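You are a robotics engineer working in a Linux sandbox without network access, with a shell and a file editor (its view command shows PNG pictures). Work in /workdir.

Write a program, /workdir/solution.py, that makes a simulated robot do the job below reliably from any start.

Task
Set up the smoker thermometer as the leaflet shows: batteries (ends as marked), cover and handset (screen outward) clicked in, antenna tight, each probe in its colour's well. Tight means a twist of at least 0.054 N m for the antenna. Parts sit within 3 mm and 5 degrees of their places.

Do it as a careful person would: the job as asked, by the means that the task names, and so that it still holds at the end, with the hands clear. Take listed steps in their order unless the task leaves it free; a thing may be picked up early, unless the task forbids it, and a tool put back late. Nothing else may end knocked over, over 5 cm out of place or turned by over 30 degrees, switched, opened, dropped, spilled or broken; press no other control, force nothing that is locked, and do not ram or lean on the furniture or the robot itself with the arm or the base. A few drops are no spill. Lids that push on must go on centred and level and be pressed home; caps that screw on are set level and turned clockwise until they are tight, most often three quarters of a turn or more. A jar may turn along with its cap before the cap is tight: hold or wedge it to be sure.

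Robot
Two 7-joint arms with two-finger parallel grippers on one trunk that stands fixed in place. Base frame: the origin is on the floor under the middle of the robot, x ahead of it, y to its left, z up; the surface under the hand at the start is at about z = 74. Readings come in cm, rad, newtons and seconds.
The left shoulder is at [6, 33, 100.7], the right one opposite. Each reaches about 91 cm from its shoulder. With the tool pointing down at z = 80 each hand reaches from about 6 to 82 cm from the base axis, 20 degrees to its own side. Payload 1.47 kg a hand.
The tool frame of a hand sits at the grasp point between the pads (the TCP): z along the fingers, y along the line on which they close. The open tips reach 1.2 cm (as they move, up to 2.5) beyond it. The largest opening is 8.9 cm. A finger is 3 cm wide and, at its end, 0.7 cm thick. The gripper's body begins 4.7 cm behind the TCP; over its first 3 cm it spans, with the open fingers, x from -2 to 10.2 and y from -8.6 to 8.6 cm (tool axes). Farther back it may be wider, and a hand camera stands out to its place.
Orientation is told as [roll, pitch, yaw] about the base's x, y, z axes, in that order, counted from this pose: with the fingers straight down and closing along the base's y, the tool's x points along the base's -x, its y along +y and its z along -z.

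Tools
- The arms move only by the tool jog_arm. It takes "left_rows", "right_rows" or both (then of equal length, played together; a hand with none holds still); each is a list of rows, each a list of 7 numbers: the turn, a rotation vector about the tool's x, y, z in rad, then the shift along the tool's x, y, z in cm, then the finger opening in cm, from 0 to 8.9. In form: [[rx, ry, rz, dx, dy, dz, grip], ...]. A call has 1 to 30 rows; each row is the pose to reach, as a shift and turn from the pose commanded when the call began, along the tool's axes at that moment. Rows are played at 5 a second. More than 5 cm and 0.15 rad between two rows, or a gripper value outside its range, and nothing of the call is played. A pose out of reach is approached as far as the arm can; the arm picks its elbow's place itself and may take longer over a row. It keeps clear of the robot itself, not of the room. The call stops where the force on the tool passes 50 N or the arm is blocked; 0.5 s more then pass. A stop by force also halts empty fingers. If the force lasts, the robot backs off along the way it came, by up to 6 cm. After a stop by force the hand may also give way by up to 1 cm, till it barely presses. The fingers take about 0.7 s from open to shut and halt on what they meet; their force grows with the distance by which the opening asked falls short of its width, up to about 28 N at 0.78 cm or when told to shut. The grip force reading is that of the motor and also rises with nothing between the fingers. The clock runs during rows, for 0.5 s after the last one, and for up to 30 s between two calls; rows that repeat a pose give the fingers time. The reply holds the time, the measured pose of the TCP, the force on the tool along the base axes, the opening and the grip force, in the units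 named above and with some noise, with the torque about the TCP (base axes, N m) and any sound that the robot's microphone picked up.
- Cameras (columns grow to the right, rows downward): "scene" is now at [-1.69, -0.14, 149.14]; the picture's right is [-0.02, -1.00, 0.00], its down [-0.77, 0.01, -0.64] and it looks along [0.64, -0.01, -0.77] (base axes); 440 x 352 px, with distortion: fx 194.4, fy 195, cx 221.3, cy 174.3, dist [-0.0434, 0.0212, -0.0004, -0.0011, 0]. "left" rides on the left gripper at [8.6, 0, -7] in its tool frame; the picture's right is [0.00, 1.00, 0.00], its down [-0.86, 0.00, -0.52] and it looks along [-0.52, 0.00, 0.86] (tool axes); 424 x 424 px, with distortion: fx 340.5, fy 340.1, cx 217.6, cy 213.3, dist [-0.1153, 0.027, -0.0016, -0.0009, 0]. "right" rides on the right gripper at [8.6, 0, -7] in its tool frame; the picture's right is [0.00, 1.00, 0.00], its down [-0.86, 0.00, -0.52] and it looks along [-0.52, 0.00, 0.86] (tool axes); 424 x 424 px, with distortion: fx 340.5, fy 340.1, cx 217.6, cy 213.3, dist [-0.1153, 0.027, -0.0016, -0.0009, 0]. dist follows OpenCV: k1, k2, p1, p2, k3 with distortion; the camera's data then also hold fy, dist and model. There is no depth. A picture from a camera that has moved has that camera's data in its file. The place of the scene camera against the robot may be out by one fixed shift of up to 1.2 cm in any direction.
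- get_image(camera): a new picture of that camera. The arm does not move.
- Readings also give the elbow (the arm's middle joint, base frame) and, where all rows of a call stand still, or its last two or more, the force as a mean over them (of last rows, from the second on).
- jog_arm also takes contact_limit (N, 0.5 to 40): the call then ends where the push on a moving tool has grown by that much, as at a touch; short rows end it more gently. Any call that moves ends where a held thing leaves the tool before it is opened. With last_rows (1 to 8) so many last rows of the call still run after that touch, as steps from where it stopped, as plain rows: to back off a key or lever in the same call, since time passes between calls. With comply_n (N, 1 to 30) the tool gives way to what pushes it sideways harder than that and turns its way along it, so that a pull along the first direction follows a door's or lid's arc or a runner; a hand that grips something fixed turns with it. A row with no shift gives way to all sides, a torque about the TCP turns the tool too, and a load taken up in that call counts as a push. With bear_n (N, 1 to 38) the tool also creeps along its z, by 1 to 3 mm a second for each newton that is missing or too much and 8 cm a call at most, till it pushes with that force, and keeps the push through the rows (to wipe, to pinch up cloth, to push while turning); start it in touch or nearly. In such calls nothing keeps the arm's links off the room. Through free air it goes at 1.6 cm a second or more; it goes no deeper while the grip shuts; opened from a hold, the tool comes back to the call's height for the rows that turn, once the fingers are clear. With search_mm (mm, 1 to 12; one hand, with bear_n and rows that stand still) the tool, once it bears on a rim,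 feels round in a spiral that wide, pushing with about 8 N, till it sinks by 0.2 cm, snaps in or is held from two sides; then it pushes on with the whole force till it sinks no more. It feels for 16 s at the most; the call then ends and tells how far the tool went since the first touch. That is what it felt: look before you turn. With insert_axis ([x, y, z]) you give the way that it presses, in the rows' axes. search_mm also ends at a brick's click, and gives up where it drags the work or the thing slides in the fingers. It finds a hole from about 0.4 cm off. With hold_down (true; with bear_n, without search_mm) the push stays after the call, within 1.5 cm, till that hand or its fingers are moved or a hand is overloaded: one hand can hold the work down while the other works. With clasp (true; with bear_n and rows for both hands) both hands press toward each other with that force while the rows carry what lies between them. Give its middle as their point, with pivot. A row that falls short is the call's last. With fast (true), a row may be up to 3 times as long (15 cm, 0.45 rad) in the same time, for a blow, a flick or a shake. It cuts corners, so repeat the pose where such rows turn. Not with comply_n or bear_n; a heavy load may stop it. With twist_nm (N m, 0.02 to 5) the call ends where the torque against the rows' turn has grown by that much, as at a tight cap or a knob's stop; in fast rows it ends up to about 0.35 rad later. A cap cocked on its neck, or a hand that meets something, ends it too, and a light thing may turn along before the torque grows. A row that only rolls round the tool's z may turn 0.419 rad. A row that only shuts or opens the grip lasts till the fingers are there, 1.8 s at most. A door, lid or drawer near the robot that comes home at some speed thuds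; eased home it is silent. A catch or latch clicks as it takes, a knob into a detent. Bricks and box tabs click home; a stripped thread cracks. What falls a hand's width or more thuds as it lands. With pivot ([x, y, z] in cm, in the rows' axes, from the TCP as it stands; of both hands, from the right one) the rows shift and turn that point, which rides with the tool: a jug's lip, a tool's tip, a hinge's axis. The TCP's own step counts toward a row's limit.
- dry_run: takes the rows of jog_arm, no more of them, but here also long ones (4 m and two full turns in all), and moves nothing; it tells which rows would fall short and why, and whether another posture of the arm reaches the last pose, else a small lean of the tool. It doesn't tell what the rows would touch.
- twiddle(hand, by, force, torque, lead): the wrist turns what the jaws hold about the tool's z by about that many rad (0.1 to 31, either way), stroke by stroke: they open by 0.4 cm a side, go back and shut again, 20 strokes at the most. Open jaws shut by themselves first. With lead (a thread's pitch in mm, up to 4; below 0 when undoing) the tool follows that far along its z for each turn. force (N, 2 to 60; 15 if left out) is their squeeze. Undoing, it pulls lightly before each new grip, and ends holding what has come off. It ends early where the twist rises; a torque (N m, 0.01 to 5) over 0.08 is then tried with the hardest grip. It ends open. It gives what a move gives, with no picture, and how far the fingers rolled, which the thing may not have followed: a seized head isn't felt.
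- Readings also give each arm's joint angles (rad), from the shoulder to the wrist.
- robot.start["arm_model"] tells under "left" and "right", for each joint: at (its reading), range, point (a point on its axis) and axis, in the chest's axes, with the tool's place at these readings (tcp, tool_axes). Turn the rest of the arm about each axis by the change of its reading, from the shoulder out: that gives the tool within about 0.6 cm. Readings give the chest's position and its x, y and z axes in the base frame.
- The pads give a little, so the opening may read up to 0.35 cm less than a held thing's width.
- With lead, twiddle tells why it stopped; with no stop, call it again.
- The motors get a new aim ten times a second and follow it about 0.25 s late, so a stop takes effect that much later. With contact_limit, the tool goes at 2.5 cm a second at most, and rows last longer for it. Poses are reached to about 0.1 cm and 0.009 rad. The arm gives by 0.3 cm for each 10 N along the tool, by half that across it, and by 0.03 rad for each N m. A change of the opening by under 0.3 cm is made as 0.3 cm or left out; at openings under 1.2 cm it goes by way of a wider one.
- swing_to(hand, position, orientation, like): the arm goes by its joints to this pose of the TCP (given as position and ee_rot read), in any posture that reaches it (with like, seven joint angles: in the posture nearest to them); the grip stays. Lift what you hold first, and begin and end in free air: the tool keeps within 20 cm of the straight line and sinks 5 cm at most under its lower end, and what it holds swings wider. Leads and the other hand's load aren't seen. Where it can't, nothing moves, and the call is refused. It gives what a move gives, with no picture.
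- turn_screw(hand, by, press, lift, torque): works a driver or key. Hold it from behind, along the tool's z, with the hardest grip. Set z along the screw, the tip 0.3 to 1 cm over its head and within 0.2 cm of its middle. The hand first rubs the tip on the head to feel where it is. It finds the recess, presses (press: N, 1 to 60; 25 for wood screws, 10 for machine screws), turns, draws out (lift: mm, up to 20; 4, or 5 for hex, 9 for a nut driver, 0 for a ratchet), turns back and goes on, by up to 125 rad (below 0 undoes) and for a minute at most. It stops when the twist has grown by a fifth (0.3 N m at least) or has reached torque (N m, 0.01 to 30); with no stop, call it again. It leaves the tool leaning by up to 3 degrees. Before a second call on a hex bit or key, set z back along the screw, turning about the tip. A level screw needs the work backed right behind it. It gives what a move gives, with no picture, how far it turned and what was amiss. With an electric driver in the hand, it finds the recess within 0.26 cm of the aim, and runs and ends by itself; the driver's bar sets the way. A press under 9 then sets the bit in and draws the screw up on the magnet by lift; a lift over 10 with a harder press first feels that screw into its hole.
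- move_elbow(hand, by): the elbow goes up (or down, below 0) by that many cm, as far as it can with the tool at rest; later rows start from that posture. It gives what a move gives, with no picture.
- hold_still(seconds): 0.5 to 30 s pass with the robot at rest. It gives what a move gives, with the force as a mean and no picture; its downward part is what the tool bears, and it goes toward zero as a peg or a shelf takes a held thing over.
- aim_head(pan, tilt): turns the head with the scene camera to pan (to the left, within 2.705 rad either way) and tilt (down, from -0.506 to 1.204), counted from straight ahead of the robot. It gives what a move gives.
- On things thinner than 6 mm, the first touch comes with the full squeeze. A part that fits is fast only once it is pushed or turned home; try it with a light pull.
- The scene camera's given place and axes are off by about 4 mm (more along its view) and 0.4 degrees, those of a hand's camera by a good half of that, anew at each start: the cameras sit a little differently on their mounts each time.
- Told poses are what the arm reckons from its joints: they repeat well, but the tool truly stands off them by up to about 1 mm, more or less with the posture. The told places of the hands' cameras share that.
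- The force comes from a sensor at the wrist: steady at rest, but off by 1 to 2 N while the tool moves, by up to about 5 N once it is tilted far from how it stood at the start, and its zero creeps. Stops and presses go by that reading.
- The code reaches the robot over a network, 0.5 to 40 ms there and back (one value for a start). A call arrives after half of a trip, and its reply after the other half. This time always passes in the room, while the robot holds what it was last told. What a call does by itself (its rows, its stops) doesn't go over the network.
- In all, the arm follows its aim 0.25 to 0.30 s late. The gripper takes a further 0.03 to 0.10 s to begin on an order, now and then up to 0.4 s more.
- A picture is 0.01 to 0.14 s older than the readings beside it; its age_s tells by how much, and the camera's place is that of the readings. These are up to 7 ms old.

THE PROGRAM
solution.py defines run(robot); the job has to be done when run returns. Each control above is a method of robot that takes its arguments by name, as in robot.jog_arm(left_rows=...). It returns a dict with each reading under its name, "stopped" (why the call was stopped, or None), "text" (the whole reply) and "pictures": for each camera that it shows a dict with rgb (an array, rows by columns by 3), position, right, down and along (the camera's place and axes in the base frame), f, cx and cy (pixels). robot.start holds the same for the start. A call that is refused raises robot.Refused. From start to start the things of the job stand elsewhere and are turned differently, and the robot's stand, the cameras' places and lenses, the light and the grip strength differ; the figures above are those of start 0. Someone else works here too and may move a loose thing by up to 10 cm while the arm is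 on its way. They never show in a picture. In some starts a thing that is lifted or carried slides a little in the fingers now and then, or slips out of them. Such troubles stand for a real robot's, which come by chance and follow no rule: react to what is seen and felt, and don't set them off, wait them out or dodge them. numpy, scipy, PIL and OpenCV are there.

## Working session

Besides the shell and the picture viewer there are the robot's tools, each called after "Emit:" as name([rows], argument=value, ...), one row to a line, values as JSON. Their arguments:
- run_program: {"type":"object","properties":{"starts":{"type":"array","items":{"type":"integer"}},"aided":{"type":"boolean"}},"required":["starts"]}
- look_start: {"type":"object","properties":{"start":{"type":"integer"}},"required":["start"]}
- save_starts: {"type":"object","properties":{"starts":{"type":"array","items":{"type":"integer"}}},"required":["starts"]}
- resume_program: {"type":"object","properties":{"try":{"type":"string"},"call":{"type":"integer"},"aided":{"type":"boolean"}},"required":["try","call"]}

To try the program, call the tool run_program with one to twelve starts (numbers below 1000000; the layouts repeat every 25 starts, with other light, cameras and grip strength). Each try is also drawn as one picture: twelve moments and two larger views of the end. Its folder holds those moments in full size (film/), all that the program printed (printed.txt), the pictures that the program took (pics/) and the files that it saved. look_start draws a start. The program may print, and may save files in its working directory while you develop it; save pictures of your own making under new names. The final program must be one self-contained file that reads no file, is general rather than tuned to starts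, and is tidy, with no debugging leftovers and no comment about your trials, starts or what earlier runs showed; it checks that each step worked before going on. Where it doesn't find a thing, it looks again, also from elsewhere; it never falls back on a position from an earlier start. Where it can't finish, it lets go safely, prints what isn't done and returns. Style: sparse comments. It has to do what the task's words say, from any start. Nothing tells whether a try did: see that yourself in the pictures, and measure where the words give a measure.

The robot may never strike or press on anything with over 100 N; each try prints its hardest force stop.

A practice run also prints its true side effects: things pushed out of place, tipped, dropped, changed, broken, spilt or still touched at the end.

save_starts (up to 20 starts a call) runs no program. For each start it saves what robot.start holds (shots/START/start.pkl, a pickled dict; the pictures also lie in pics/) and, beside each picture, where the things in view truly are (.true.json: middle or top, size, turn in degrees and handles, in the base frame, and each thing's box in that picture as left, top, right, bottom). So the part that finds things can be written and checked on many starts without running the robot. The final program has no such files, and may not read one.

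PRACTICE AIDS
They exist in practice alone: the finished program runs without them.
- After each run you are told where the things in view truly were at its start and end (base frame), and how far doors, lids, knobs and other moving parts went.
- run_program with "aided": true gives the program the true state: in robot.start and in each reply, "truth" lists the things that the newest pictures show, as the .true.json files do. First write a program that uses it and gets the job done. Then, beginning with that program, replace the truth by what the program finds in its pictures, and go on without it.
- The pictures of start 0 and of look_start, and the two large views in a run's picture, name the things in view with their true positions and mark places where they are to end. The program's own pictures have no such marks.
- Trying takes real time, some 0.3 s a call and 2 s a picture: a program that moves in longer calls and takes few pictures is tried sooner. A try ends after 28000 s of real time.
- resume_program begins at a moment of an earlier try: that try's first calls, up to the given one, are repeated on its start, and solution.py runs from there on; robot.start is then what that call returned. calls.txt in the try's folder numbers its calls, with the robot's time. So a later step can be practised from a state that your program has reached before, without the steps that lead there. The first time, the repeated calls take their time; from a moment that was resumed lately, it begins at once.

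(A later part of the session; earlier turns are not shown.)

View /workdir/v/b.png

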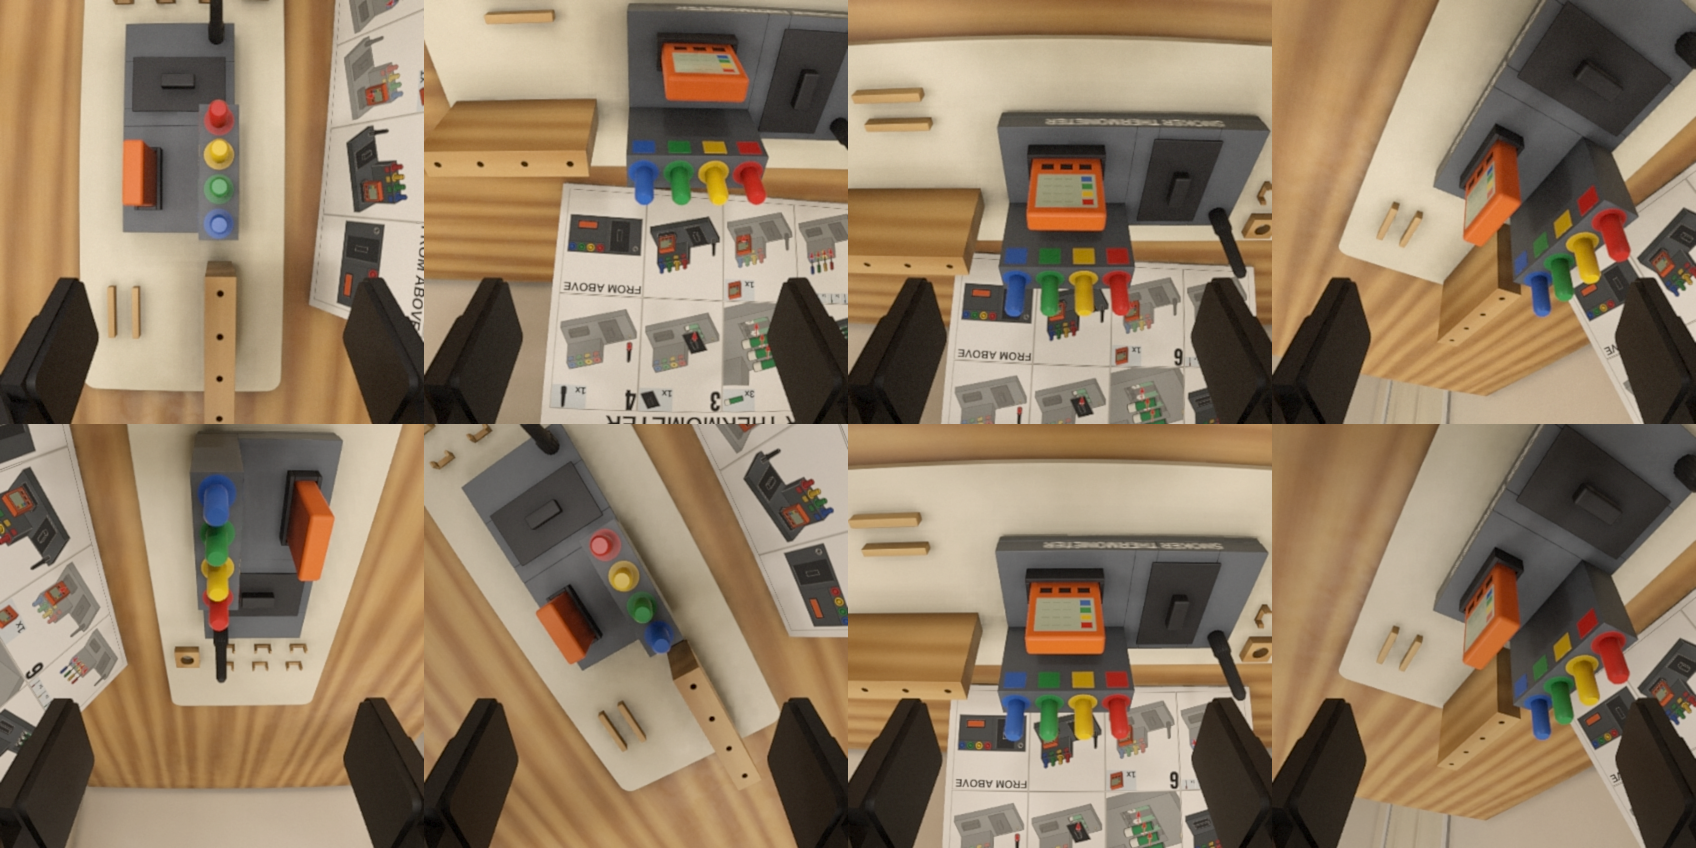

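Emit:
run_program(starts=[607,608,609,610,613,614,616,617,618,620,621,622])

```text
start 607: the program ran to its end; ended at 701 s after 370 calls; force stops 0; side effects: none; picture: runs/059_start607/film.png
truly, at the start (base frame, cm): green probe middle [68.7, -17.0, 81.6], turned -90.0 degrees; battery middle [52.5, 23.5, 75.9], turned -17.0 degrees; battery middle [62.1, 17.0, 76.3], turned 90.0 degrees; battery middle [65.2, 18.2, 75.9], turned 102.0 degrees; battery cover middle [65.0, 29.2, 75.8], turned -6.0 degrees; antenna middle [72.7, 17.0, 79.1], turned -90.0 degrees; handset middle [55.9, -27.7, 76.1], turned -107.0 degrees
truly, at the end (base frame, cm): red probe middle [68.3, -1.7, 82.9], turned -68.0 degrees; yellow probe middle [68.4, -4.6, 82.9], turned -9.0 degrees; green probe middle [68.4, -7.5, 82.9], turned -88.0 degrees; blue probe middle [68.5, -10.4, 82.9], turned -78.0 degrees; battery cover middle [63.9, 4.0, 78.4], turned 91.0 degrees; antenna middle [67.8, 9.4, 81.9], turned -101.0 degrees; handset middle [61.1, -6.3, 81.9], turned -89.0 degrees

start 608: the program ran to its end; ended at 756 s after 414 calls; force stops 0; side effects: none; picture: runs/059_start608/film.png
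truly, at the start (base frame, cm): battery middle [70.6, 21.5, 75.9], turned 154.0 degrees; battery middle [57.1, 12.0, 76.3], turned 90.0 degrees; battery middle [62.1, 12.0, 76.3], turned -90.0 degrees; battery cover middle [58.2, 22.4, 76.3], turned 83.0 degrees; antenna middle [67.7, 12.0, 79.1], turned -90.0 degrees; handset middle [46.0, -32.2, 75.8], turned 102.0 degrees; thermometer dock middle [59.2, -5.5, 80.4], turned -90.0 degrees
truly, at the end (base frame, cm): red probe middle [63.0, -6.5, 82.9], turned -89.0 degrees; yellow probe middle [63.0, -9.4, 82.9], turned -179.0 degrees; green probe middle [63.0, -12.3, 82.9], turned -89.0 degrees; blue probe middle [63.0, -15.2, 82.9], turned -89.0 degrees; battery cover middle [58.6, -0.7, 78.4], turned -89.0 degrees; antenna middle [62.6, 4.6, 81.9], turned -90.0 degrees; handset middle [55.6, -11.0, 81.9], turned -90.0 degrees
the dock is not where it was; trying again
the fingers met something on the way to the handset; trying again

start 609: the program ran to its end; ended at 668 s after 366 calls; force stops 0; side effects: none; picture: runs/059_start609/film.png
truly, at the start (base frame, cm): red probe middle [63.7, -21.0, 81.6], turned -90.0 degrees; yellow probe middle [63.7, -29.0, 81.6], turned -90.0 degrees; green probe middle [63.7, -17.0, 81.6], turned -90.0 degrees; blue probe middle [63.7, -25.0, 81.6], turned -90.0 degrees; battery middle [50.1, 24.0, 75.9], turned 97.0 degrees; battery middle [57.1, 17.0, 76.3], turned 90.0 degrees; battery middle [69.8, -3.1, 75.9], turned -87.0 degrees; battery cover middle [58.2, 28.9, 75.8], turned -178.0 degrees; antenna middle [67.7, 17.0, 79.1], turned -90.0 degrees; handset middle [46.4, -13.2, 75.9], turned 91.0 degrees; thermometer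 dock middle [59.2, -0.5, 80.4], turned -90.0 degrees; cream prep board middle [59.2, -0.5, 79.2], turned -90.0 degrees
truly, at the end (base frame, cm): red probe middle [63.5, -1.8, 82.9], turned -89.0 degrees; yellow probe middle [63.4, -4.7, 82.9], turned -179.0 degrees; green probe middle [63.6, -7.7, 82.9], turned -89.0 degrees; blue probe middle [63.6, -10.5, 82.9], turned -89.0 degrees; battery cover middle [59.1, 4.0, 78.4], turned 91.0 degrees; antenna middle [63.0, 9.4, 81.9], turned -89.0 degrees; handset middle [56.2, -6.3, 81.9], turned -89.0 degrees

start 610: the program ran to its end; ended at 669 s after 370 calls; force stops 0; side effects: none; picture: runs/059_start610/film.png
truly, at the start (base frame, cm): yellow probe middle [63.7, -34.0, 81.6], turned -90.0 degrees; blue probe middle [63.7, -30.0, 81.6], turned -90.0 degrees; battery middle [62.0, 21.5, 75.9], turned 107.0 degrees; battery middle [68.6, 24.1, 75.9], turned 164.0 degrees; battery middle [68.2, 18.8, 75.9], turned -14.0 degrees; battery cover middle [49.0, 21.0, 75.8], turned -94.0 degrees; antenna middle [67.7, 12.0, 79.1], turned -90.0 degrees; handset middle [48.8, -21.5, 76.1], turned 143.0 degrees; thermometer dock middle [59.2, -5.5, 80.4], turned -90.0 degrees; cream prep board middle [59.2, -5.5, 79.2], turned -90.0 degrees
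truly, at the end (base frame, cm): red probe middle [63.2, -6.8, 82.9], turned -90.0 degrees; yellow probe middle [63.2, -9.8, 82.9], turned 180.0 degrees; green probe middle [63.1, -12.7, 82.9], turned -90.0 degrees; blue probe middle [63.2, -15.5, 82.9], turned -90.0 degrees; battery cover middle [58.8, -1.0, 78.4], turned -90.0 degrees; antenna middle [62.8, 4.4, 81.9], turned -91.0 degrees; handset middle [55.8, -11.3, 81.9], turned -90.0 degrees

start 613: the program ran to its end; ended at 648 s after 369 calls; force stops 0; side effects: none; picture: runs/059_start613/film.png
truly, at the start (base frame, cm): red probe middle [63.7, -16.0, 81.6], turned -90.0 degrees; yellow probe middle [63.7, -24.0, 81.6], turned -90.0 degrees; green probe middle [63.7, -12.0, 81.6], turned -90.0 degrees; blue probe middle [63.7, -20.0, 81.6], turned -90.0 degrees; battery middle [49.7, 23.1, 75.9], turned -18.0 degrees; battery middle [69.9, 40.6, 74.7], turned -2.0 degrees; battery cover middle [52.2, 31.8, 76.3], turned 105.0 degrees; antenna middle [67.7, 22.0, 79.1], turned -90.0 degrees; handset middle [55.1, -20.2, 79.1], turned -147.0 degrees; thermometer dock middle [59.2, 4.5, 80.4], turned -90.0 degrees; cream prep board middle [59.2, 4.5, 79.2], turned -90.0 degrees
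truly, at the end (base frame, cm): red probe middle [63.4, 3.1, 82.9], turned -89.0 degrees; yellow probe middle [63.4, 0.3, 82.9], turned 0.0 degrees; green probe middle [63.5, -2.7, 82.9], turned -67.0 degrees; blue probe middle [63.5, -5.5, 82.9], turned -103.0 degrees; battery cover middle [59.0, 9.0, 78.4], turned -89.0 degrees; antenna middle [62.9, 14.3, 81.9], turned -85.0 degrees; handset middle [56.1, -1.4, 81.9], turned -89.0 degrees

start 614: the program ran to its end; ended at 700 s after 382 calls; force stops 0; side effects: none; picture: runs/059_start614/film.png
truly, at the start (base frame, cm): red probe middle [68.7, -26.0, 81.6], turned -90.0 degrees; yellow probe middle [68.7, -34.0, 81.6], turned -90.0 degrees; blue probe middle [68.7, -30.0, 81.6], turned -90.0 degrees; battery middle [61.3, 11.6, 75.9], turned -13.0 degrees; battery middle [55.2, 19.0, 75.9], turned 41.0 degrees; battery middle [67.1, 12.0, 76.3], turned -90.0 degrees; battery cover middle [64.2, 24.7, 75.8], turned -164.0 degrees; antenna middle [72.7, 12.0, 79.1], turned -90.0 degrees; handset middle [58.6, -33.1, 76.1], turned -99.0 degrees
truly, at the end (base frame, cm): red probe middle [68.1, -6.8, 82.9], turned -48.0 degrees; yellow probe middle [68.2, -9.7, 82.9], turned -168.0 degrees; blue probe middle [68.3, -15.5, 82.9], turned -88.0 degrees; battery cover middle [63.6, -1.1, 78.4], turned 92.0 degrees; antenna middle [67.4, 4.4, 81.9], turned -89.0 degrees; handset middle [60.9, -11.5, 81.9], turned -88.0 degrees

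start 616: the program ran to its end; ended at 668 s after 364 calls; force stops 0; side effects: none; picture: runs/059_start616/film.png
truly, at the start (base frame, cm): red probe middle [63.7, -16.0, 81.6], turned -90.0 degrees; yellow probe middle [63.7, -24.0, 81.6], turned -90.0 degrees; green probe middle [63.7, -12.0, 81.6], turned -90.0 degrees; blue probe middle [63.7, -20.0, 81.6], turned -90.0 degrees; battery middle [47.7, 22.2, 75.9], turned 36.0 degrees; battery middle [57.1, 22.0, 76.3], turned 90.0 degrees; battery middle [67.3, 27.2, 75.9], turned 93.0 degrees; battery cover middle [56.4, 32.9, 76.3], turned 71.0 degrees; antenna middle [67.7, 22.0, 79.1], turned -90.0 degrees; handset middle [46.6, -2.5, 76.0], turned 42.0 degrees; thermometer dock middle [59.2, 4.5, 80.4], turned -90.0 degrees
truly, at the end (base frame, cm): red probe middle [63.0, 3.0, 82.9], turned -90.0 degrees; yellow probe middle [63.0, 0.2, 82.9], turned -1.0 degrees; green probe middle [63.0, -2.7, 82.9], turned -91.0 degrees; blue probe middle [62.9, -5.6, 82.9], turned -91.0 degrees; battery cover middle [58.8, 9.0, 78.4], turned 89.0 degrees; antenna middle [62.9, 14.3, 81.9], turned -91.0 degrees; handset middle [55.6, -1.2, 81.9], turned -92.0 degrees

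start 617: the program ran to its end; ended at 690 s after 383 calls; force stops 0; side effects: none; picture: runs/059_start617/film.png
truly, at the start (base frame, cm): red probe middle [63.7, -26.0, 81.6], turned -90.0 degrees; yellow probe middle [63.7, -34.0, 81.6], turned -90.0 degrees; green probe middle [63.7, -22.0, 81.6], turned -90.0 degrees; blue probe middle [63.7, -30.0, 81.6], turned -90.0 degrees; battery middle [59.5, 19.9, 75.9], turned -90.0 degrees; battery middle [58.8, 28.9, 74.7], turned -174.0 degrees; battery middle [62.1, 12.0, 76.3], turned -90.0 degrees; battery cover middle [69.0, 20.7, 76.3], turned -174.0 degrees; antenna middle [67.7, 12.0, 79.1], turned -90.0 degrees; handset middle [50.5, -33.2, 76.1], turned 48.0 degrees; thermometer dock middle [59.2, -5.5, 80.4], turned -90.0 degrees; cream prep board middle [59.2, -5.5, 79.2], turned -90.0 degrees
truly, at the end (base frame, cm): red probe middle [63.4, -6.8, 82.9], turned -90.0 degrees; yellow probe middle [63.4, -9.7, 82.9], turned -160.0 degrees; green probe middle [63.4, -12.6, 82.9], turned -76.0 degrees; blue probe middle [63.4, -15.4, 82.9], turned -75.0 degrees; battery cover middle [59.0, -0.9, 78.4], turned -90.0 degrees; antenna middle [63.0, 4.4, 81.9], turned -90.0 degrees; handset middle [56.0, -11.2, 81.9], turned -89.0 degrees
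the fingers missed the battery; trying again

start 618: the program ran to its end; ended at 665 s after 370 calls; force stops 0; side effects: none; picture: runs/059_start618/film.png
truly, at the start (base frame, cm): red probe middle [63.7, -11.0, 81.6], turned -90.0 degrees; yellow probe middle [63.7, -19.0, 81.6], turned -90.0 degrees; green probe middle [63.7, -7.0, 81.6], turned -90.0 degrees; blue probe middle [63.7, -15.0, 81.6], turned -90.0 degrees; battery middle [41.7, 29.3, 74.7], turned -140.0 degrees; battery middle [48.8, 33.5, 75.9], turned 140.0 degrees; battery cover middle [63.9, 36.0, 76.3], turned -94.0 degrees; antenna middle [67.7, 27.0, 79.1], turned -90.0 degrees; handset middle [47.2, -18.0, 76.1], turned -18.0 degrees; thermometer dock middle [59.2, 9.5, 80.4], turned -90.0 degrees; cream prep board middle [59.2, 9.5, 79.2], turned -90.0 degrees
truly, at the end (base frame, cm): red probe middle [63.4, 8.2, 82.9], turned -90.0 degrees; yellow probe middle [63.4, 5.4, 82.9], turned -10.0 degrees; green probe middle [63.5, 2.4, 82.9], turned -89.0 degrees; blue probe middle [63.5, -0.4, 82.9], turned -79.0 degrees; battery cover middle [59.1, 14.1, 78.4], turned 90.0 degrees; antenna middle [63.0, 19.4, 81.9], turned -90.0 degrees; handset middle [56.1, 3.8, 81.9], turned -90.0 degrees

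start 620: the program ran to its end; ended at 737 s after 403 calls; force stops 0; side effects: none; picture: runs/059_start620/film.png
truly, at the start (base frame, cm): red probe middle [68.7, -11.0, 81.6], turned -90.0 degrees; yellow probe middle [68.7, -19.0, 81.6], turned -90.0 degrees; green probe middle [68.7, -7.0, 81.6], turned -90.0 degrees; blue probe middle [68.7, -15.0, 81.6], turned -90.0 degrees; battery middle [53.7, 36.7, 75.9], turned -38.0 degrees; battery middle [54.2, 22.5, 75.9], turned 111.0 degrees; battery middle [65.0, 30.7, 75.9], turned 2.0 degrees; battery cover middle [76.6, 37.5, 75.7], turned -66.0 degrees; antenna middle [72.7, 27.0, 79.1], turned -90.0 degrees; handset middle [52.7, -10.3, 76.1], turned 0.0 degrees
truly, at the end (base frame, cm): red probe middle [68.4, 8.3, 82.9], turned -82.0 degrees; yellow probe middle [68.5, 5.4, 82.9], turned -19.0 degrees; green probe middle [68.6, 2.5, 82.9], turned -79.0 degrees; blue probe middle [68.7, -0.3, 82.9], turned -98.0 degrees; battery cover middle [64.1, 14.1, 78.4], turned -90.0 degrees; antenna middle [68.0, 19.5, 81.9], turned -90.0 degrees; handset middle [61.3, 3.8, 81.9], turned -89.0 degrees
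the red probe slipped; trying again

start 621: the program ran to its end; ended at 650 s after 368 calls; force stops 0; side effects: none; picture: runs/059_start621/film.png
truly, at the start (base frame, cm): red probe middle [68.7, -11.0, 81.6], turned -90.0 degrees; yellow probe middle [68.7, -19.0, 81.6], turned -90.0 degrees; green probe middle [68.7, -7.0, 81.6], turned -90.0 degrees; blue probe middle [68.7, -15.0, 81.6], turned -90.0 degrees; battery middle [52.9, 27.1, 75.9], turned -123.0 degrees; battery middle [62.1, 27.0, 76.3], turned 90.0 degrees; battery middle [74.7, 23.3, 75.9], turned 20.0 degrees; battery cover middle [58.4, 40.7, 75.7], turned -12.0 degrees; antenna middle [72.7, 27.0, 79.1], turned -90.0 degrees; handset middle [51.7, -3.0, 76.0], turned 47.0 degrees
truly, at the end (base frame, cm): red probe middle [68.3, 8.3, 82.9], turned -79.0 degrees; yellow probe middle [68.4, 5.3, 82.9], turned -30.0 degrees; green probe middle [68.5, 2.4, 82.9], turned -80.0 degrees; blue probe middle [68.5, -0.4, 82.9], turned -98.0 degrees; battery cover middle [64.0, 14.1, 78.4], turned 91.0 degrees; antenna middle [67.9, 19.4, 81.9], turned -103.0 degrees; handset middle [61.1, 3.7, 81.9], turned -89.0 degrees

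start 622: the program ran to its end; ended at 751 s after 411 calls; force stops 0; side effects: none; picture: runs/059_start622/film.png
truly, at the start (base frame, cm): red probe middle [63.7, -31.0, 81.6], turned -90.0 degrees; yellow probe middle [63.7, -39.0, 81.6], turned -90.0 degrees; green probe middle [63.7, -27.0, 81.6], turned -90.0 degrees; blue probe middle [63.7, -35.0, 81.6], turned -90.0 degrees; battery middle [50.7, 7.3, 75.9], turned -177.0 degrees; battery middle [51.1, 16.7, 75.9], turned 120.0 degrees; battery middle [62.1, 7.0, 76.3], turned -90.0 degrees; battery cover middle [65.9, 17.7, 75.9], turned 10.0 degrees; antenna middle [67.7, 7.0, 79.1], turned -90.0 degrees; handset middle [48.9, -39.6, 76.1], turned 114.0 degrees; thermometer dock middle [59.2, -10.5, 80.4], turned -90.0 degrees; cream prep board middle [59.2, -10.5, 79.2], turned -90.0 degrees
truly, at the end (base frame, cm): red probe middle [63.4, -11.8, 82.9], turned -90.0 degrees; yellow probe middle [63.4, -14.7, 82.9], turned -169.0 degrees; green probe middle [63.4, -17.6, 82.9], turned -101.0 degrees; blue probe middle [63.5, -20.4, 82.9], turned -90.0 degrees; battery cover middle [59.0, -5.9, 78.4], turned 91.0 degrees; antenna middle [62.9, -0.6, 81.9], turned -90.0 degrees; handset middle [56.1, -16.3, 81.9], turned -89.0 degrees
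the battery did not click in; trying again
```

```bash
cd /workdir && sed -n 1,620p solution.py
```

```text
"""Sets up the smoker thermometer: batteries, cover, antenna, probes, handset.

Lengths are in cm. Poses are 4x4 matrices. The dock's and the board's frames have their origin on
the board's top under the dock's middle, x toward the well tower and y toward the battery bay.
"""
from collections import namedtuple
from functools import lru_cache
from itertools import product

import cv2
import numpy as np
from scipy.spatial.transform import Rotation

X, Y, Z = np.eye(3)
DOWN = np.diag([-1.0, 1.0, -1.0])
DEG = np.pi / 180
TABLE_Z = 74.0


class Trouble(Exception):
    """A step did not work."""


class Slipped(Trouble):
    """A held part left the fingers."""


class Refusal(Trouble):
    """The robot refused a call and did not move."""


class DockMoved(Trouble):
    """The dock has to be looked for anew."""


class Lost(Trouble):
    """A part was looked for everywhere in vain."""


MISHAPS = Trouble, ValueError, cv2.error


# ---------------------------------------------------------------- geometry

def unit(v):
    return v / (np.linalg.norm(v, axis=-1, keepdims=True) + 1e-12)


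def rot(v):
    return cv2.Rodrigues(np.asarray(v, float))[0]


def rotvec(R):
    return Rotation.from_matrix(R[:3, :3]).as_rotvec()


def pose(R=np.eye(3), p=(0, 0, 0)):
    T = np.eye(4)
    T[:3, :3], T[:3, 3] = R, p
    return T


def shift(p):
    return pose(p=p)


def raised(T, height):
    return shift(height * Z) @ T


def turn(v):
    return pose(rot(v))


def inv(T):
    return pose(T[:3, :3].T, -T[:3, :3].T @ T[:3, 3])


def apply(T, P):
    return np.asarray(P, float) @ T[:3, :3].T + T[:3, 3]


def frame(x, z, p):
    """The pose at p with exactly this x axis and a z axis as near to z as can be."""
    x = unit(np.asarray(x, float))
    y = unit(np.cross(z, x))
    return pose(np.c_[x, y, np.cross(x, y)], p)


def pointing_down(yaw, pitch=0.0, roll=0.0):
    return rot(yaw * Z) @ rot(pitch * Y) @ rot(roll * X) @ DOWN


def roll_pitch_yaw(T):
    yaw = heading(T[:3, :3] @ DOWN)
    R = rot(-yaw * Z) @ T[:3, :3] @ DOWN
    return [float(a) for a in (np.arctan2(-R[1, 2], R[1, 1]), np.arctan2(-R[2, 0], R[0, 0]), yaw)]


def heading(T):
    return np.arctan2(T[1, 0], T[0, 0])


def angle_between(A, B):
    return np.arccos(np.clip(((A[..., :3, :3] * B[..., :3, :3]).sum((-2, -1)) - 1) / 2, -1, 1))


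def distance(A, B):
    return np.linalg.norm(A[..., :3, 3] - B[..., :3, 3], axis=-1)


def lean(T):
    """How far a tool leans from pointing straight down."""
    return np.arccos(np.clip(-T[..., 2, 2], -1, 1))


def boxes(*spans):
    """Boxes from (x0, x1, y0, y1, z0, z1); each is held as three axes, a middle and half sizes."""
    S = np.array(spans, float).reshape(-1, 3, 2)
    axes = np.broadcast_to(np.eye(3), (len(S), 3, 3))
    return np.concatenate([axes, S.mean(2)[:, None], abs(np.diff(S))[:, None, :, 0] / 2], 1)


def moved(T, B):
    out = B.copy()
    out[:, :4] = B[:, :4] @ T[:3, :3].T
    out[:, 3] += T[:3, 3]
    return out


def grown(B, margin):
    out = B.copy()
    out[:, 4] += margin
    return out


def corners(B):
    signs = np.array(list(product((-1, 1), repeat=3)))
    return B[:, None, 3] + (signs * B[:, None, 4]) @ B[:, :3]


def gap(A, B, far=4.0):
    """A lower bound on the distance between two sets of boxes, below 0 where they overlap."""
    d = B[None, :, 3] - A[:, None, 3]
    reach_a, reach_b = (abs(S[:, :3] * S[:, 4, :, None]).sum(1) for S in (A, B))
    i, j = np.nonzero((abs(d) - reach_a[:, None] - reach_b[None]).max(2) < far)
    if not len(i):
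        return far
    a, b = A[i], B[j]
    crossed = unit(np.cross(a[:, :3, None], b[:, None, :3]).reshape(-1, 9, 3) + 1e-6 * Z)
    axes = np.concatenate([a[:, :3], b[:, :3], crossed], 1)
    apart = abs(axes @ d[i, j][:, :, None])
    for s in (a, b):
        apart -= abs(axes @ s[:, :3].transpose(0, 2, 1)) @ s[:, 4, :, None]
    return min(far, apart.max(1).min())


def pierces(poses, A, B):
    """At which of the poses a corner of the boxes A is well inside one of the larger of the boxes B."""
    P = corners(A).reshape(-1, 3) @ poses[:, :3, :3].transpose(0, 2, 1) + poses[:, None, :3, 3]
    clear = np.arange(len(poses))
    for box in grown(B[B[:, 4].min(1) > 0.5], -0.13):
        clear = clear[~(abs((P[clear] - box[3]) @ box[:3].T) < box[4]).all(2).any(1)]
    return ~np.isin(np.arange(len(poses)), clear)


def ray_hits(origins, directions, B):
    """How far each ray runs till it enters each box and till it leaves it."""
    o = np.einsum('bij,nbj->nbi', B[:, :3], np.atleast_2d(origins)[:, None] - B[:, 3])
    d = np.einsum('bij,nj->nbi', B[:, :3], np.atleast_2d(directions))
    d = np.where(abs(d) < 1e-9, 1e-9, d)
    a, b = (-B[:, 4] - o) / d, (B[:, 4] - o) / d
    return np.minimum(a, b).max(2), np.maximum(a, b).min(2)


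def hidden(P, eye, B):
    P = np.atleast_2d(P)
    enter, leave = ray_hits(P, unit(eye - P), B)
    way = np.linalg.norm(eye - P, axis=1)[:, None]
    return ((leave > np.maximum(enter, 0) + 0.08) & (enter < way)).any(1)


# ---------------------------------------------------------------- shapes

OPEN = 8.9


def tip_reach(width):
    """How far the fingertips stand beyond the TCP."""
    return np.sqrt(5.5 ** 2 - (width / 2 - 0.9) ** 2) - 3.0


@lru_cache(256)
def gripper(wide, narrow=None):
    """Boxes round the gripper while its opening goes from wide to narrow."""
    narrow = wide if narrow is None else narrow
    tip, back = tip_reach(narrow), tip_reach(wide)
    spans = [(-2, 3.2, -5.3, 5.3, -7.7, -4.7), (-3.8, 3.8, -5.3, 5.3, -15, -7.7), (-4.3, 4.3, -4.3, 4.3, -22, -15),
             (7.5, 11.4, -1.6, 1.6, -9.8, -6.1), (3.2, 9, -1.2, 1.2, -12.5, -8), (-5.7, -3.2, -1.8, 1.8, -11.7, -7.8)]
    for s in (-1, 1):
        inner, outer = s * narrow / 2, s * wide / 2
        spans += [(-1.5, 1.5, inner, outer + s * 0.7, back - 1.2, tip),
                  (-1.5, 1.5, inner, outer + s * 1.3, back - 4.3, tip - 1.2),
                  (-1, 1, inner, outer + s * 3, back - 6, tip - 4.3),
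                  (-0.8, 0.8, inner, s * (5.5 + 0.4 * wide), -8, -3.3)]
    return boxes(*spans)


BOARD_THICKNESS = 1.2
DECK, TOWER_TOP = 2.8, 10.5
SLOTS, BAY_Y, BAY_FLOOR = (2.7, -2.7, 0.0), 4.5, 1.2
WELLS = {colour: np.array([4.3, -1.45 - 2.9 * i, TOWER_TOP])
         for i, colour in enumerate(('red', 'yellow', 'green', 'blue'))}
STUD = np.array([4.0, 9.8, DECK])
POCKET = np.array([-3.0, -5.85, DECK])

DOCK_BASE = boxes((-6, 6, -11.5, 1.9, 0, DECK), (-6, 6, 7.15, 11.5, 0, DECK), (-6, -4.6, 1.9, 7.15, 0, DECK),
                  (4.6, 6, 1.9, 7.15, 0, DECK), (-6, 6, 1.9, 7.15, 0, BAY_FLOOR))
DOCK_TOP = boxes((2.58, 6, -11.5, -0.05, DECK, TOWER_TOP), (-4.38, -1.65, -9.1, -2.6, DECK, 4.33),
                 (3.75, 4.25, 9.55, 10.05, DECK, 3.7))
WELL_MARKS = {colour: boxes((x - 1.3, x + 1.3, y - 1.3, y + 1.3, z - 0.1, z), (2.5, 2.6, y - 1, y + 1, 8.4, 10.2))
              for colour, (x, y, z) in WELLS.items()}
FLOORS = boxes((-12, 12, -31, 31, -BOARD_THICKNESS, 0), (-150, 150, -150, 150, -20, -BOARD_THICKNESS))
WALLS = boxes((-150, 150, 65, 150, -20, 150), (38, 150, -150, 150, -20, 150), (17, 150, -150, 150, 70, 150))
UNEXPLORED = boxes((0, 150, -99, 99, 0, TABLE_Z + 16), (72, 150, -99, 99, 0, TABLE_Z + 28), (0, 150, 55, 99, 0, 200))
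FIXTURES = boxes((3.1, 5.9, -30.2, -14.9, 0, 9.15), (6.7, 10.3, 15.7, 19.3, 0, 1.3),
                 (-5.5, -4.7, -24, -18, 0, 1), (-8.3, -7.5, -24, -18, 0, 1),
                 *[(x + a, x + b, y - 0.23, y + 0.23, 0, z) for x in (-7.1, -2.1, 2.9) for y in (15.6, 19.4)
                   for a, b, z in ((-1.15, -0.75, 1.47), (-0.75, 0.75, 0.35), (0.75, 1.15, 1.47))])

# The leaflet's frame lies under its ridge; its printed side faces -x.
LEAFLET_FACE = frame([0, -1, 0], [-26.5, 0, 9.65], [-4.825, 0, 13.25])
LEAFLET = np.vstack([moved(LEAFLET_FACE, boxes((-21, 21, -14.1, 14.1, -6, 0))), boxes((0, 9.65, -21, 21, 0, 26.5))])

# Where to look for loose parts, and where to lay one down, in the board's frame.
AREAS = [(-3, 25), (11, 10), (-4, -23), (-14, 2), (-20, 26), (-20, -26), (14, 32), (12, -14), (0, 46), (0, -46),
         (-28, 0)]
RESTING_PLACES = [(-20, y) for y in (0, 8, -8, 16, -16, 24, -24)]

# Directions in RGB along which a piece stands out from its surroundings.
TONES = {'dark': (-1, -1, -1), 'light': (1, 1, 1), 'paper': (0, 0.3, 1),
         'red': (1, -0.6, -0.4), 'yellow': (0.15, 0.4, -1), 'green': (-0.6, 1, -0.4), 'blue': (-0.7, -0.1, 1),
         'orange': (0.6, -1, 0.3), 'any': (0, 0, 0), 'faint': (0, 0, 0), 'needle': (0, 0, 0)}
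# Ranges of hue, saturation and value.
SHADES = {'red': [((-15, 0.42, 50), (10, 1, 999))], 'orange': [((10, 0.5, 45), (24.5, 1, 999))],
          'yellow': [((39, 0.62, 70), (70, 1, 999)), ((35, 0.82, 55), (70, 1, 999))],
          'green': [((90, 0.25, 25), (170, 1, 999))], 'blue': [((200, 0.35, 45), (245, 1, 999))],
          'paper': [((-30, 0, 90), (330, 0.3, 999))],
          'dark': [((-30, 0, 0), (330, 0.36, 85)), ((-30, 0, 0), (330, 1, 42))]}

Piece = namedtuple('Piece', 'points tone normal mute spacing')
Band = namedtuple('Band', 'radius z0 z1 tone')
Body = namedtuple('Body', 'pieces blocks')


def solid(points, tone, mute=None, spacing=6):
    """A convex piece; edges between muted points are left out."""
    points = np.array(points, float).reshape(-1, 3)
    return Piece(points, tone, None, mute(points) if mute else np.zeros(len(points), bool), spacing)


def block(span, tone, mute=None, spacing=6):
    return solid(corners(boxes(span)), tone, mute, spacing)


def patch(points, tone, normal=Z):
    return solid(points, tone)._replace(normal=normal)


def ring(radius, middle, n=24):
    angles = np.arange(n) * 2 * np.pi / n
    return middle + radius * np.c_[np.cos(angles), np.sin(angles), 0 * angles]


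def lathe(*profile):
    return np.vstack([ring(radius, z * Z) for radius, z in profile])


def chamfered(B, by):
    return np.vstack([corners(grown(B, -inset))[0] for inset in by * (1 - np.eye(3))])


def oblong(x0, x1, y0, y1, z):
    return [(x, y, z) for x in (x0, x1) for y in (y0, y1)]


def dock_body(bay_open=True):
    pieces = [block((-6, 6, -11.5, 11.5, 0.3, DECK), 'dark', lambda P: P[:, 2] < 1, 12),
              block((2.58, 6, -11.5, -0.05, DECK, TOWER_TOP), 'dark', None, 12)]
    for colour, well in WELLS.items():
        square = [(2.58, well[1] + y, z) for y in (-0.93, 0.93) for z in (8.49, 10.16)]
        pieces += [patch(ring(1.26, well), colour), patch(square, colour, -X)]
    if bay_open:
        pieces += [patch(oblong(x - 0.53, x + 0.53, 2.8, 6.3, BAY_FLOOR), 'light') for x in SLOTS]
        pieces.append(patch(oblong(-4.6, 4.6, 1.9, 7.15, DECK), 'dark'))
    return Body(pieces, np.vstack([DOCK_BASE, DOCK_TOP]))


def fingers(width):
    return grown(gripper(width)[6:], 0.2)


# ---------------------------------------------------------------- arms

class Chain:
    """Kinematics of one arm."""

    def __init__(self, model, chest):
        self.rest = np.array(model['at'])
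        self.low, self.high = np.array(model['range']).T + [[0.02], [-0.02]]
        self.points = apply(chest, model['point'])
        self.axes = unit(np.array(model['axis']) @ chest[:3, :3].T)
        axes = Rotation.from_matrix(np.array(model['tool_axes']).T).as_matrix()
        self.tool = chest @ pose(axes, model['tcp'])
        shoulder, elbow, wrist = self.points[[0, 3, 5]]
        self.shoulder = shoulder
        self.length = np.linalg.norm(elbow - shoulder) + np.linalg.norm(wrist - elbow)
        offset = apply(inv(self.tool), wrist)
        self.wrist_back, self.wrist_out = -offset[2], np.hypot(*offset[:2])

    def forward(self, q):
        R, p = np.eye(3), np.zeros(3)
        axes, points = np.empty((2, 7, 3))
        for i in range(7):
            axes[i], points[i] = R @ self.axes[i], R @ self.points[i] + p
            R = R @ rot(self.axes[i] * (q[i] - self.rest[i]))
            p = points[i] - R @ self.points[i]
        T = pose(R, p) @ self.tool
        return T, np.vstack([np.cross(axes, T[:3, 3] - points).T, 20 * axes.T]), points

    def inverse(self, q, goal, steps=25):
        for _ in range(steps):
            T, J, _ = self.forward(q)
            miss = np.r_[goal[:3, 3] - T[:3, 3], 20 * rotvec(goal @ inv(T))]
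            if np.linalg.norm(miss) < 0.02:
                break
            dq = J.T @ np.linalg.solve(J @ J.T + 0.5 * np.eye(6), miss)
            q = np.clip(q + dq * min(1, 0.5 / abs(dq).max()), self.low, self.high)
        return q, np.linalg.norm(miss)

    def slack(self, T):
        """How much farther the arm could stretch with the tool at T."""
        x, y, z = ((self.shoulder - T[..., :3, 3])[..., None] * T[..., :3, :3]).sum(-2).T
        return self.length - np.hypot(np.hypot(x, y) - self.wrist_out, z + self.wrist_back)

    def guess(self, T):
        d = T[:3, 3] - 20 * T[:3, 2] - self.shoulder
        bearing = np.arctan2(d[1], d[0])
        x = rot(np.cross(T[:3, 2], -Z)) @ T[:3, 0]
        roll = (np.arctan2(x[1], x[0]) - bearing + np.pi) % (2 * np.pi) - np.pi
        sense = np.sign(self.axes[0, 2])
        return np.array([bearing * sense, 0.3, 0, 1.5, 0, 1.2, -roll * sense])

    def posture(self, T):
        """Joint angles for T with the elbow up, or None."""
        if self.slack(T) < 0.8:
            return None
        seed = self.guess(T)
        for roll in (seed[6], -seed[6] if abs(seed[6]) > 2 else 0):
            q = self.inverse(np.r_[seed[:6], np.clip(roll, -2.7, 2.7)], T)[0]
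            for _ in range(4):
                idle = np.linalg.svd(self.forward(q)[1])[2][-1]
                if abs(idle[2]) > 0.15 and abs(q[2]) > 0.02:
                    q = self.inverse(q - idle * np.clip(q[2] / idle[2], -0.4, 0.4), T)[0]
            q, miss = self.inverse(q, T)
            if miss < 0.1:
                return q
        return None

    def links(self, q):
        """Boxes round the forearm and the wrist."""
        points = self.forward(q)[2]
        out = []
        for a, b in ((points[3], points[5]), (points[5], points[6])):
            span = boxes((-4, np.linalg.norm(b - a) + 4, -5, 5, -5, 5))
            out.append(moved(frame(b - a, Z + 0.01 * X, a), span))
        return np.vstack(out)


class Arm:
    def __init__(self, bot, side):
        self.bot, self.side = bot, side
        start = bot.last
        chest = pose(np.array(start['chest axes']).T, start['chest position'])
        self.chain = Chain(start['arm_model'][side], chest)
        self.aim = self.pose
        self.grip = OPEN
        self.part = self.gripped = self.gripped_width = None
        self.camera = inv(self.pose) @ camera_pose(start['pictures'][side])
        self.gains = np.ones(3)
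        self.home = pose(pointing_down(np.pi), self.chain.shoulder + [24, 0.24 * self.chain.shoulder[1], 8])

    def read(self, name):
        return np.array(self.bot.last[f'{self.side}_{name}'], float)

    @property
    def pose(self):
        roll, pitch, yaw = self.read('ee_rot')
        return pose(pointing_down(yaw, pitch, roll), self.read('position'))

    @property
    def width(self):
        return float(self.read('grip_width'))

    @property
    def joints(self):
        return self.read('joint angles')

    def solids(self, T):
        load = moved(self.part.held, self.part.shape) if self.part else boxes()
        return moved(T, np.vstack([gripper(round(self.width, 1)), load]))

    def command(self, name, **arguments):
        reply = self.bot.call(name, **arguments)
        if self.part and reply['stopped'] and 'as was asked' not in reply['stopped']:
            self.bot.call('hold_still', seconds=0.5)
        if self.part and abs(self.width - self.gripped) > 0.5:
            self.aim = self.pose
            raise Slipped(f'the {self.part.name} slipped')
        return reply

    def play(self, poses, **options):
        """Runs through the poses; tells whether it got to the end."""
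        for k in range(0, len(poses), 30):
            batch, origin = poses[k:k + 30], self.aim
            rows = [[*rotvec(T), *T[:3, 3], self.grip] for T in inv(origin) @ np.array(batch)]
            reply = self.command('jog_arm', **{f'{self.side}_rows': np.array(rows).tolist()}, **options)
            self.aim = batch[-1]
            if 'out of reach' in reply['text']:
                self.aim = self.pose
                return False
            if reply['stopped']:
                way, now = self.aim[:3, 3] - origin[:3, 3], self.pose
                if 'contact_limit' in options and angle_between(origin, self.aim) < 0.01:
                    along = unit(way) * (unit(way) @ (now[:3, 3] - origin[:3, 3]))
                    self.aim = shift(along) @ origin
                else:
                    self.aim = now
                return False
        return True

    def line(self, goal, step=2.5, rest=0, **options):
        start = self.aim
        way, spin = goal[:3, 3] - start[:3, 3], rotvec(goal @ inv(start))
        n = int(max(1, np.ceil(np.linalg.norm(way) / step), np.ceil(np.linalg.norm(spin) / 0.12)))
        poses = [pose(rot(spin * u) @ start[:3, :3], start[:3, 3] + way * u) for u in np.arange(1, n + 1) / n]
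        return self.play(poses + [goal] * rest, **options)

    def exactly(self, goal):
        """The aim that brings the tool to a near goal, given how far it stands off its present aim."""
        return goal @ inv(self.pose) @ self.aim

    def step(self, way, **options):
        return self.line(shift(way) @ self.aim, **options)

    def touch(self, goal, force=2.5, step=0.2):
        """Moves to the goal unless it meets something, twice at the same place; tells whether it did."""
        met = None
        for _ in range(4):
            if self.line(goal, step, contact_limit=force):
                return False
            if met is not None and distance(met, self.pose) < 0.15:
                break
            met = self.pose
        return True

    def lower(self, depth):
        """Goes down, slowly at both ends, till it meets something; tells whether it did."""
        stages = [(1.4, 0.2), (depth - 2.6, 0.45), (1.2, 0.2)] if depth > 3.5 else [(depth, 0.2)]
        return any(self.touch(raised(self.aim, -way), 2.5 if step < 0.3 else 3.5, step) for way, step in stages)

    def back_off(self, way=4.5):
        self.line(self.aim @ shift(-way * Z), step=1.2)

    def set_grip(self, width):
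        if width != self.grip:
            self.grip = width
            self.play([self.aim])

    def press(self, force, depth):
        """Pushes down, yielding sideways, till a click, that force or that depth; tells whether it clicked."""
        start, origin, zero = self.aim, self.pose, self.read('force')
        outward = unit((start[:3, 3] - self.chain.shoulder) * [1, 1, 0])
        offset, clicks = np.zeros(3), self.bot.clicks
        for _ in range(14):
            felt, gone = self.read('force') - zero, (self.pose - origin)[:3, 3]
            if felt[2] > force - 1 or -gone[2] > depth or np.hypot(*gone[:2]) > 0.35 or self.bot.clicks > clicks:
                break
            more = min(force - felt[2] + 0.5, 6 if felt[2] > 1.5 else 4)
            offset += [0.03 * felt[0], 0.03 * felt[1], -0.07 * more]
            # The arm's give carries the tool outward under load.
            creep = 0.026 * (max(felt[2], 0) + (more if felt[2] > 1.5 else more / 2))
            self.play([shift(offset - creep * outward) @ start] * 3)
        self.line(pose(start[:3, :3], self.pose[:3, 3]), rest=1)
        return self.bot.clicks > clicks

    def feel_round(self):
        """Bears lightly on a rim and circles till the held part sinks in."""
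        self.command('jog_arm', **{f'{self.side}_rows': [[0, 0, 0, 0, 0, 0, self.grip]] * 2}, bear_n=4, search_mm=4,
                     insert_axis=(-self.aim[2, :3]).tolist())
        self.aim = pose(self.aim[:3, :3], self.pose[:3, 3])

    def drag(self, way):
        """Bears lightly on what lies under the fingertips and draws it along, till they slide off it."""
        self.lower(1.2)
        top, legs = self.pose[2, 3], int(np.ceil(np.linalg.norm(way) / 1.6))
        for _ in range(legs):
            free = self.line(shift(way / legs) @ self.aim, step=0.2, bear_n=4, contact_limit=12)
            self.aim = pose(self.aim[:3, :3], self.pose[:3, 3])
            if not free or abs(self.aim[2, 3] - top) > 0.4:
                break

    def joint_path(self, q0, q1):
        n = int(max(2, np.ceil(abs(q1 - q0)[:6].max() / 0.05), np.ceil(abs(q1 - q0)[6] / 0.1)))
        return q0 + (q1 - q0) * np.linspace(0, 1, n + 1)[:, None]

    def clearance(self, qs, obstacles):
        return min(gap(np.vstack([self.solids(self.chain.forward(q)[0]), self.chain.links(q)]), obstacles)
                   for q in qs)

    def swing(self, goal, q, splits=4):
        """Goes straight by the joints, in shorter legs if the whole way is refused."""
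        try:
            reply = self.command('swing_to', hand=self.side, position=goal[:3, 3].tolist(),
                                 orientation=roll_pitch_yaw(goal), like=q.tolist())
        except Refusal:
            half = (self.joints + q) / 2
            legs = ((self.chain.forward(half)[0], half), (goal, q))
            return splits > 0 and all(self.swing(*leg, splits - 1) for leg in legs)
        self.aim = self.pose if reply['stopped'] else goal
        return not reply['stopped']

    def above(self, T, rise, level):
        """T raised, drawn in as far as the reach needs, and with the tool upright if level."""
        R = T[:3, :3]
        if level:
            tilt = np.cross(R[:, 2], -Z)
            R = rot(unit(tilt) * np.arccos(np.clip(-R[2, 2], -1, 1))) @ R
        out = pose(R, T[:3, 3] + rise * Z)
        inward = unit((self.chain.shoulder - T[:3, 3]) * [1, 1, 0])
        for _ in range(30):
            if self.chain.slack(out) > 1.5:
                break
            out = shift(inward) @ out
        return out

    def travel(self, goal):
        """Goes to the goal through free air."""
        self.bot.make_room(self)
        if distance(goal, self.aim) < 2.5 and angle_between(goal, self.aim) < 0.15:
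            self.line(self.exactly(goal), step=0.8, rest=1)
            return
        obstacles = self.bot.obstacles(self)
        q_goal = self.chain.posture(goal)
        if q_goal is None:
            raise Trouble('a pose is out of reach')
        routes = [(0, 0, False), (0, 5, False), (5, 0, False), (5, 5, False), (11, 11, False),
                  (4, 4, True), (11, 11, True), (20, 20, False), (20, 20, True), (30, 30, False)]
        floor = self.aim[2, 3]
        for room, (leave, arrive, level) in product((2.0, 0.7), routes):
            leave = leave and max(floor + leave - self.aim[2, 3], 0.1)
            stops = [self.above(T, rise, level) for T, rise in ((self.aim, leave), (goal, arrive)) if rise]
            qs = [self.joints] + [self.chain.posture(T) for T in stops] + [q_goal]
            for rise, end, stop, k in ((leave, self.joints, 0, 1), (arrive, q_goal, -1, -2)):
                if rise and not level:
                    q, miss = self.chain.inverse(end, stops[stop])
                    qs[k] = q if miss < 0.1 else qs[k]
            if any(q is None for q in qs):
                continue
            need = min(room, self.clearance([qs[0], qs[-1]], obstacles) - 0.3)
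            if any(self.clearance(self.joint_path(a, b), obstacles) < need for a, b in zip(qs, qs[1:])):
                continue
            if all(self.swing(T, q) for T, q in zip(stops + [goal], qs[1:])):
                return
        raise Trouble('found no free way for the arm')

    def picture(self):
        data = self.bot.robot.get_image(camera=self.side)['pictures'][self.side]
        return View(data, self)


# ---------------------------------------------------------------- pictures

def camera_pose(data):
    axes = Rotation.from_matrix(np.c_[data['right'], data['down'], data['along']]).as_matrix()
    return pose(axes, data['position'])


class View:
    """A picture from a hand's camera."""

    def __init__(self, data, arm):
        self.arm, self.width, self.tool = arm, arm.width, arm.pose
        self.raw = cv2.GaussianBlur(np.asarray(data['rgb'], np.float32), (0, 0), 0.6)
        self.size = np.array(self.raw.shape[1::-1])
        self.focal = np.array([data['f'], data.get('fy', data['f'])], float)
        self.centre = np.array([data['cx'], data['cy']], float)
        self.dist = np.array(data.get('dist', np.zeros(5)), float)
        self.region = True

    @property
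    def pose(self):
        return self.tool @ self.arm.camera

    @property
    def rgb(self):
        return self.raw * self.arm.gains.astype(np.float32)

    def pixels(self, Q):
        """Pixels of points in the camera's frame."""
        xy = np.clip(Q[..., :2] / np.maximum(Q[..., 2:], 0.1), -1.3, 1.3)
        k1, k2, p1, p2, k3 = self.dist
        r2 = (xy ** 2).sum(-1, keepdims=True)
        bent = xy * (1 + r2 * (k1 + r2 * (k2 + r2 * k3)) + 2 * (xy @ [p2, p1])[..., None]) + r2 * [p2, p1]
        return self.centre + self.focal * bent

    def project(self, P):
        return self.pixels(apply(inv(self.pose), P))

    def within(self, uv, margin=4):
```

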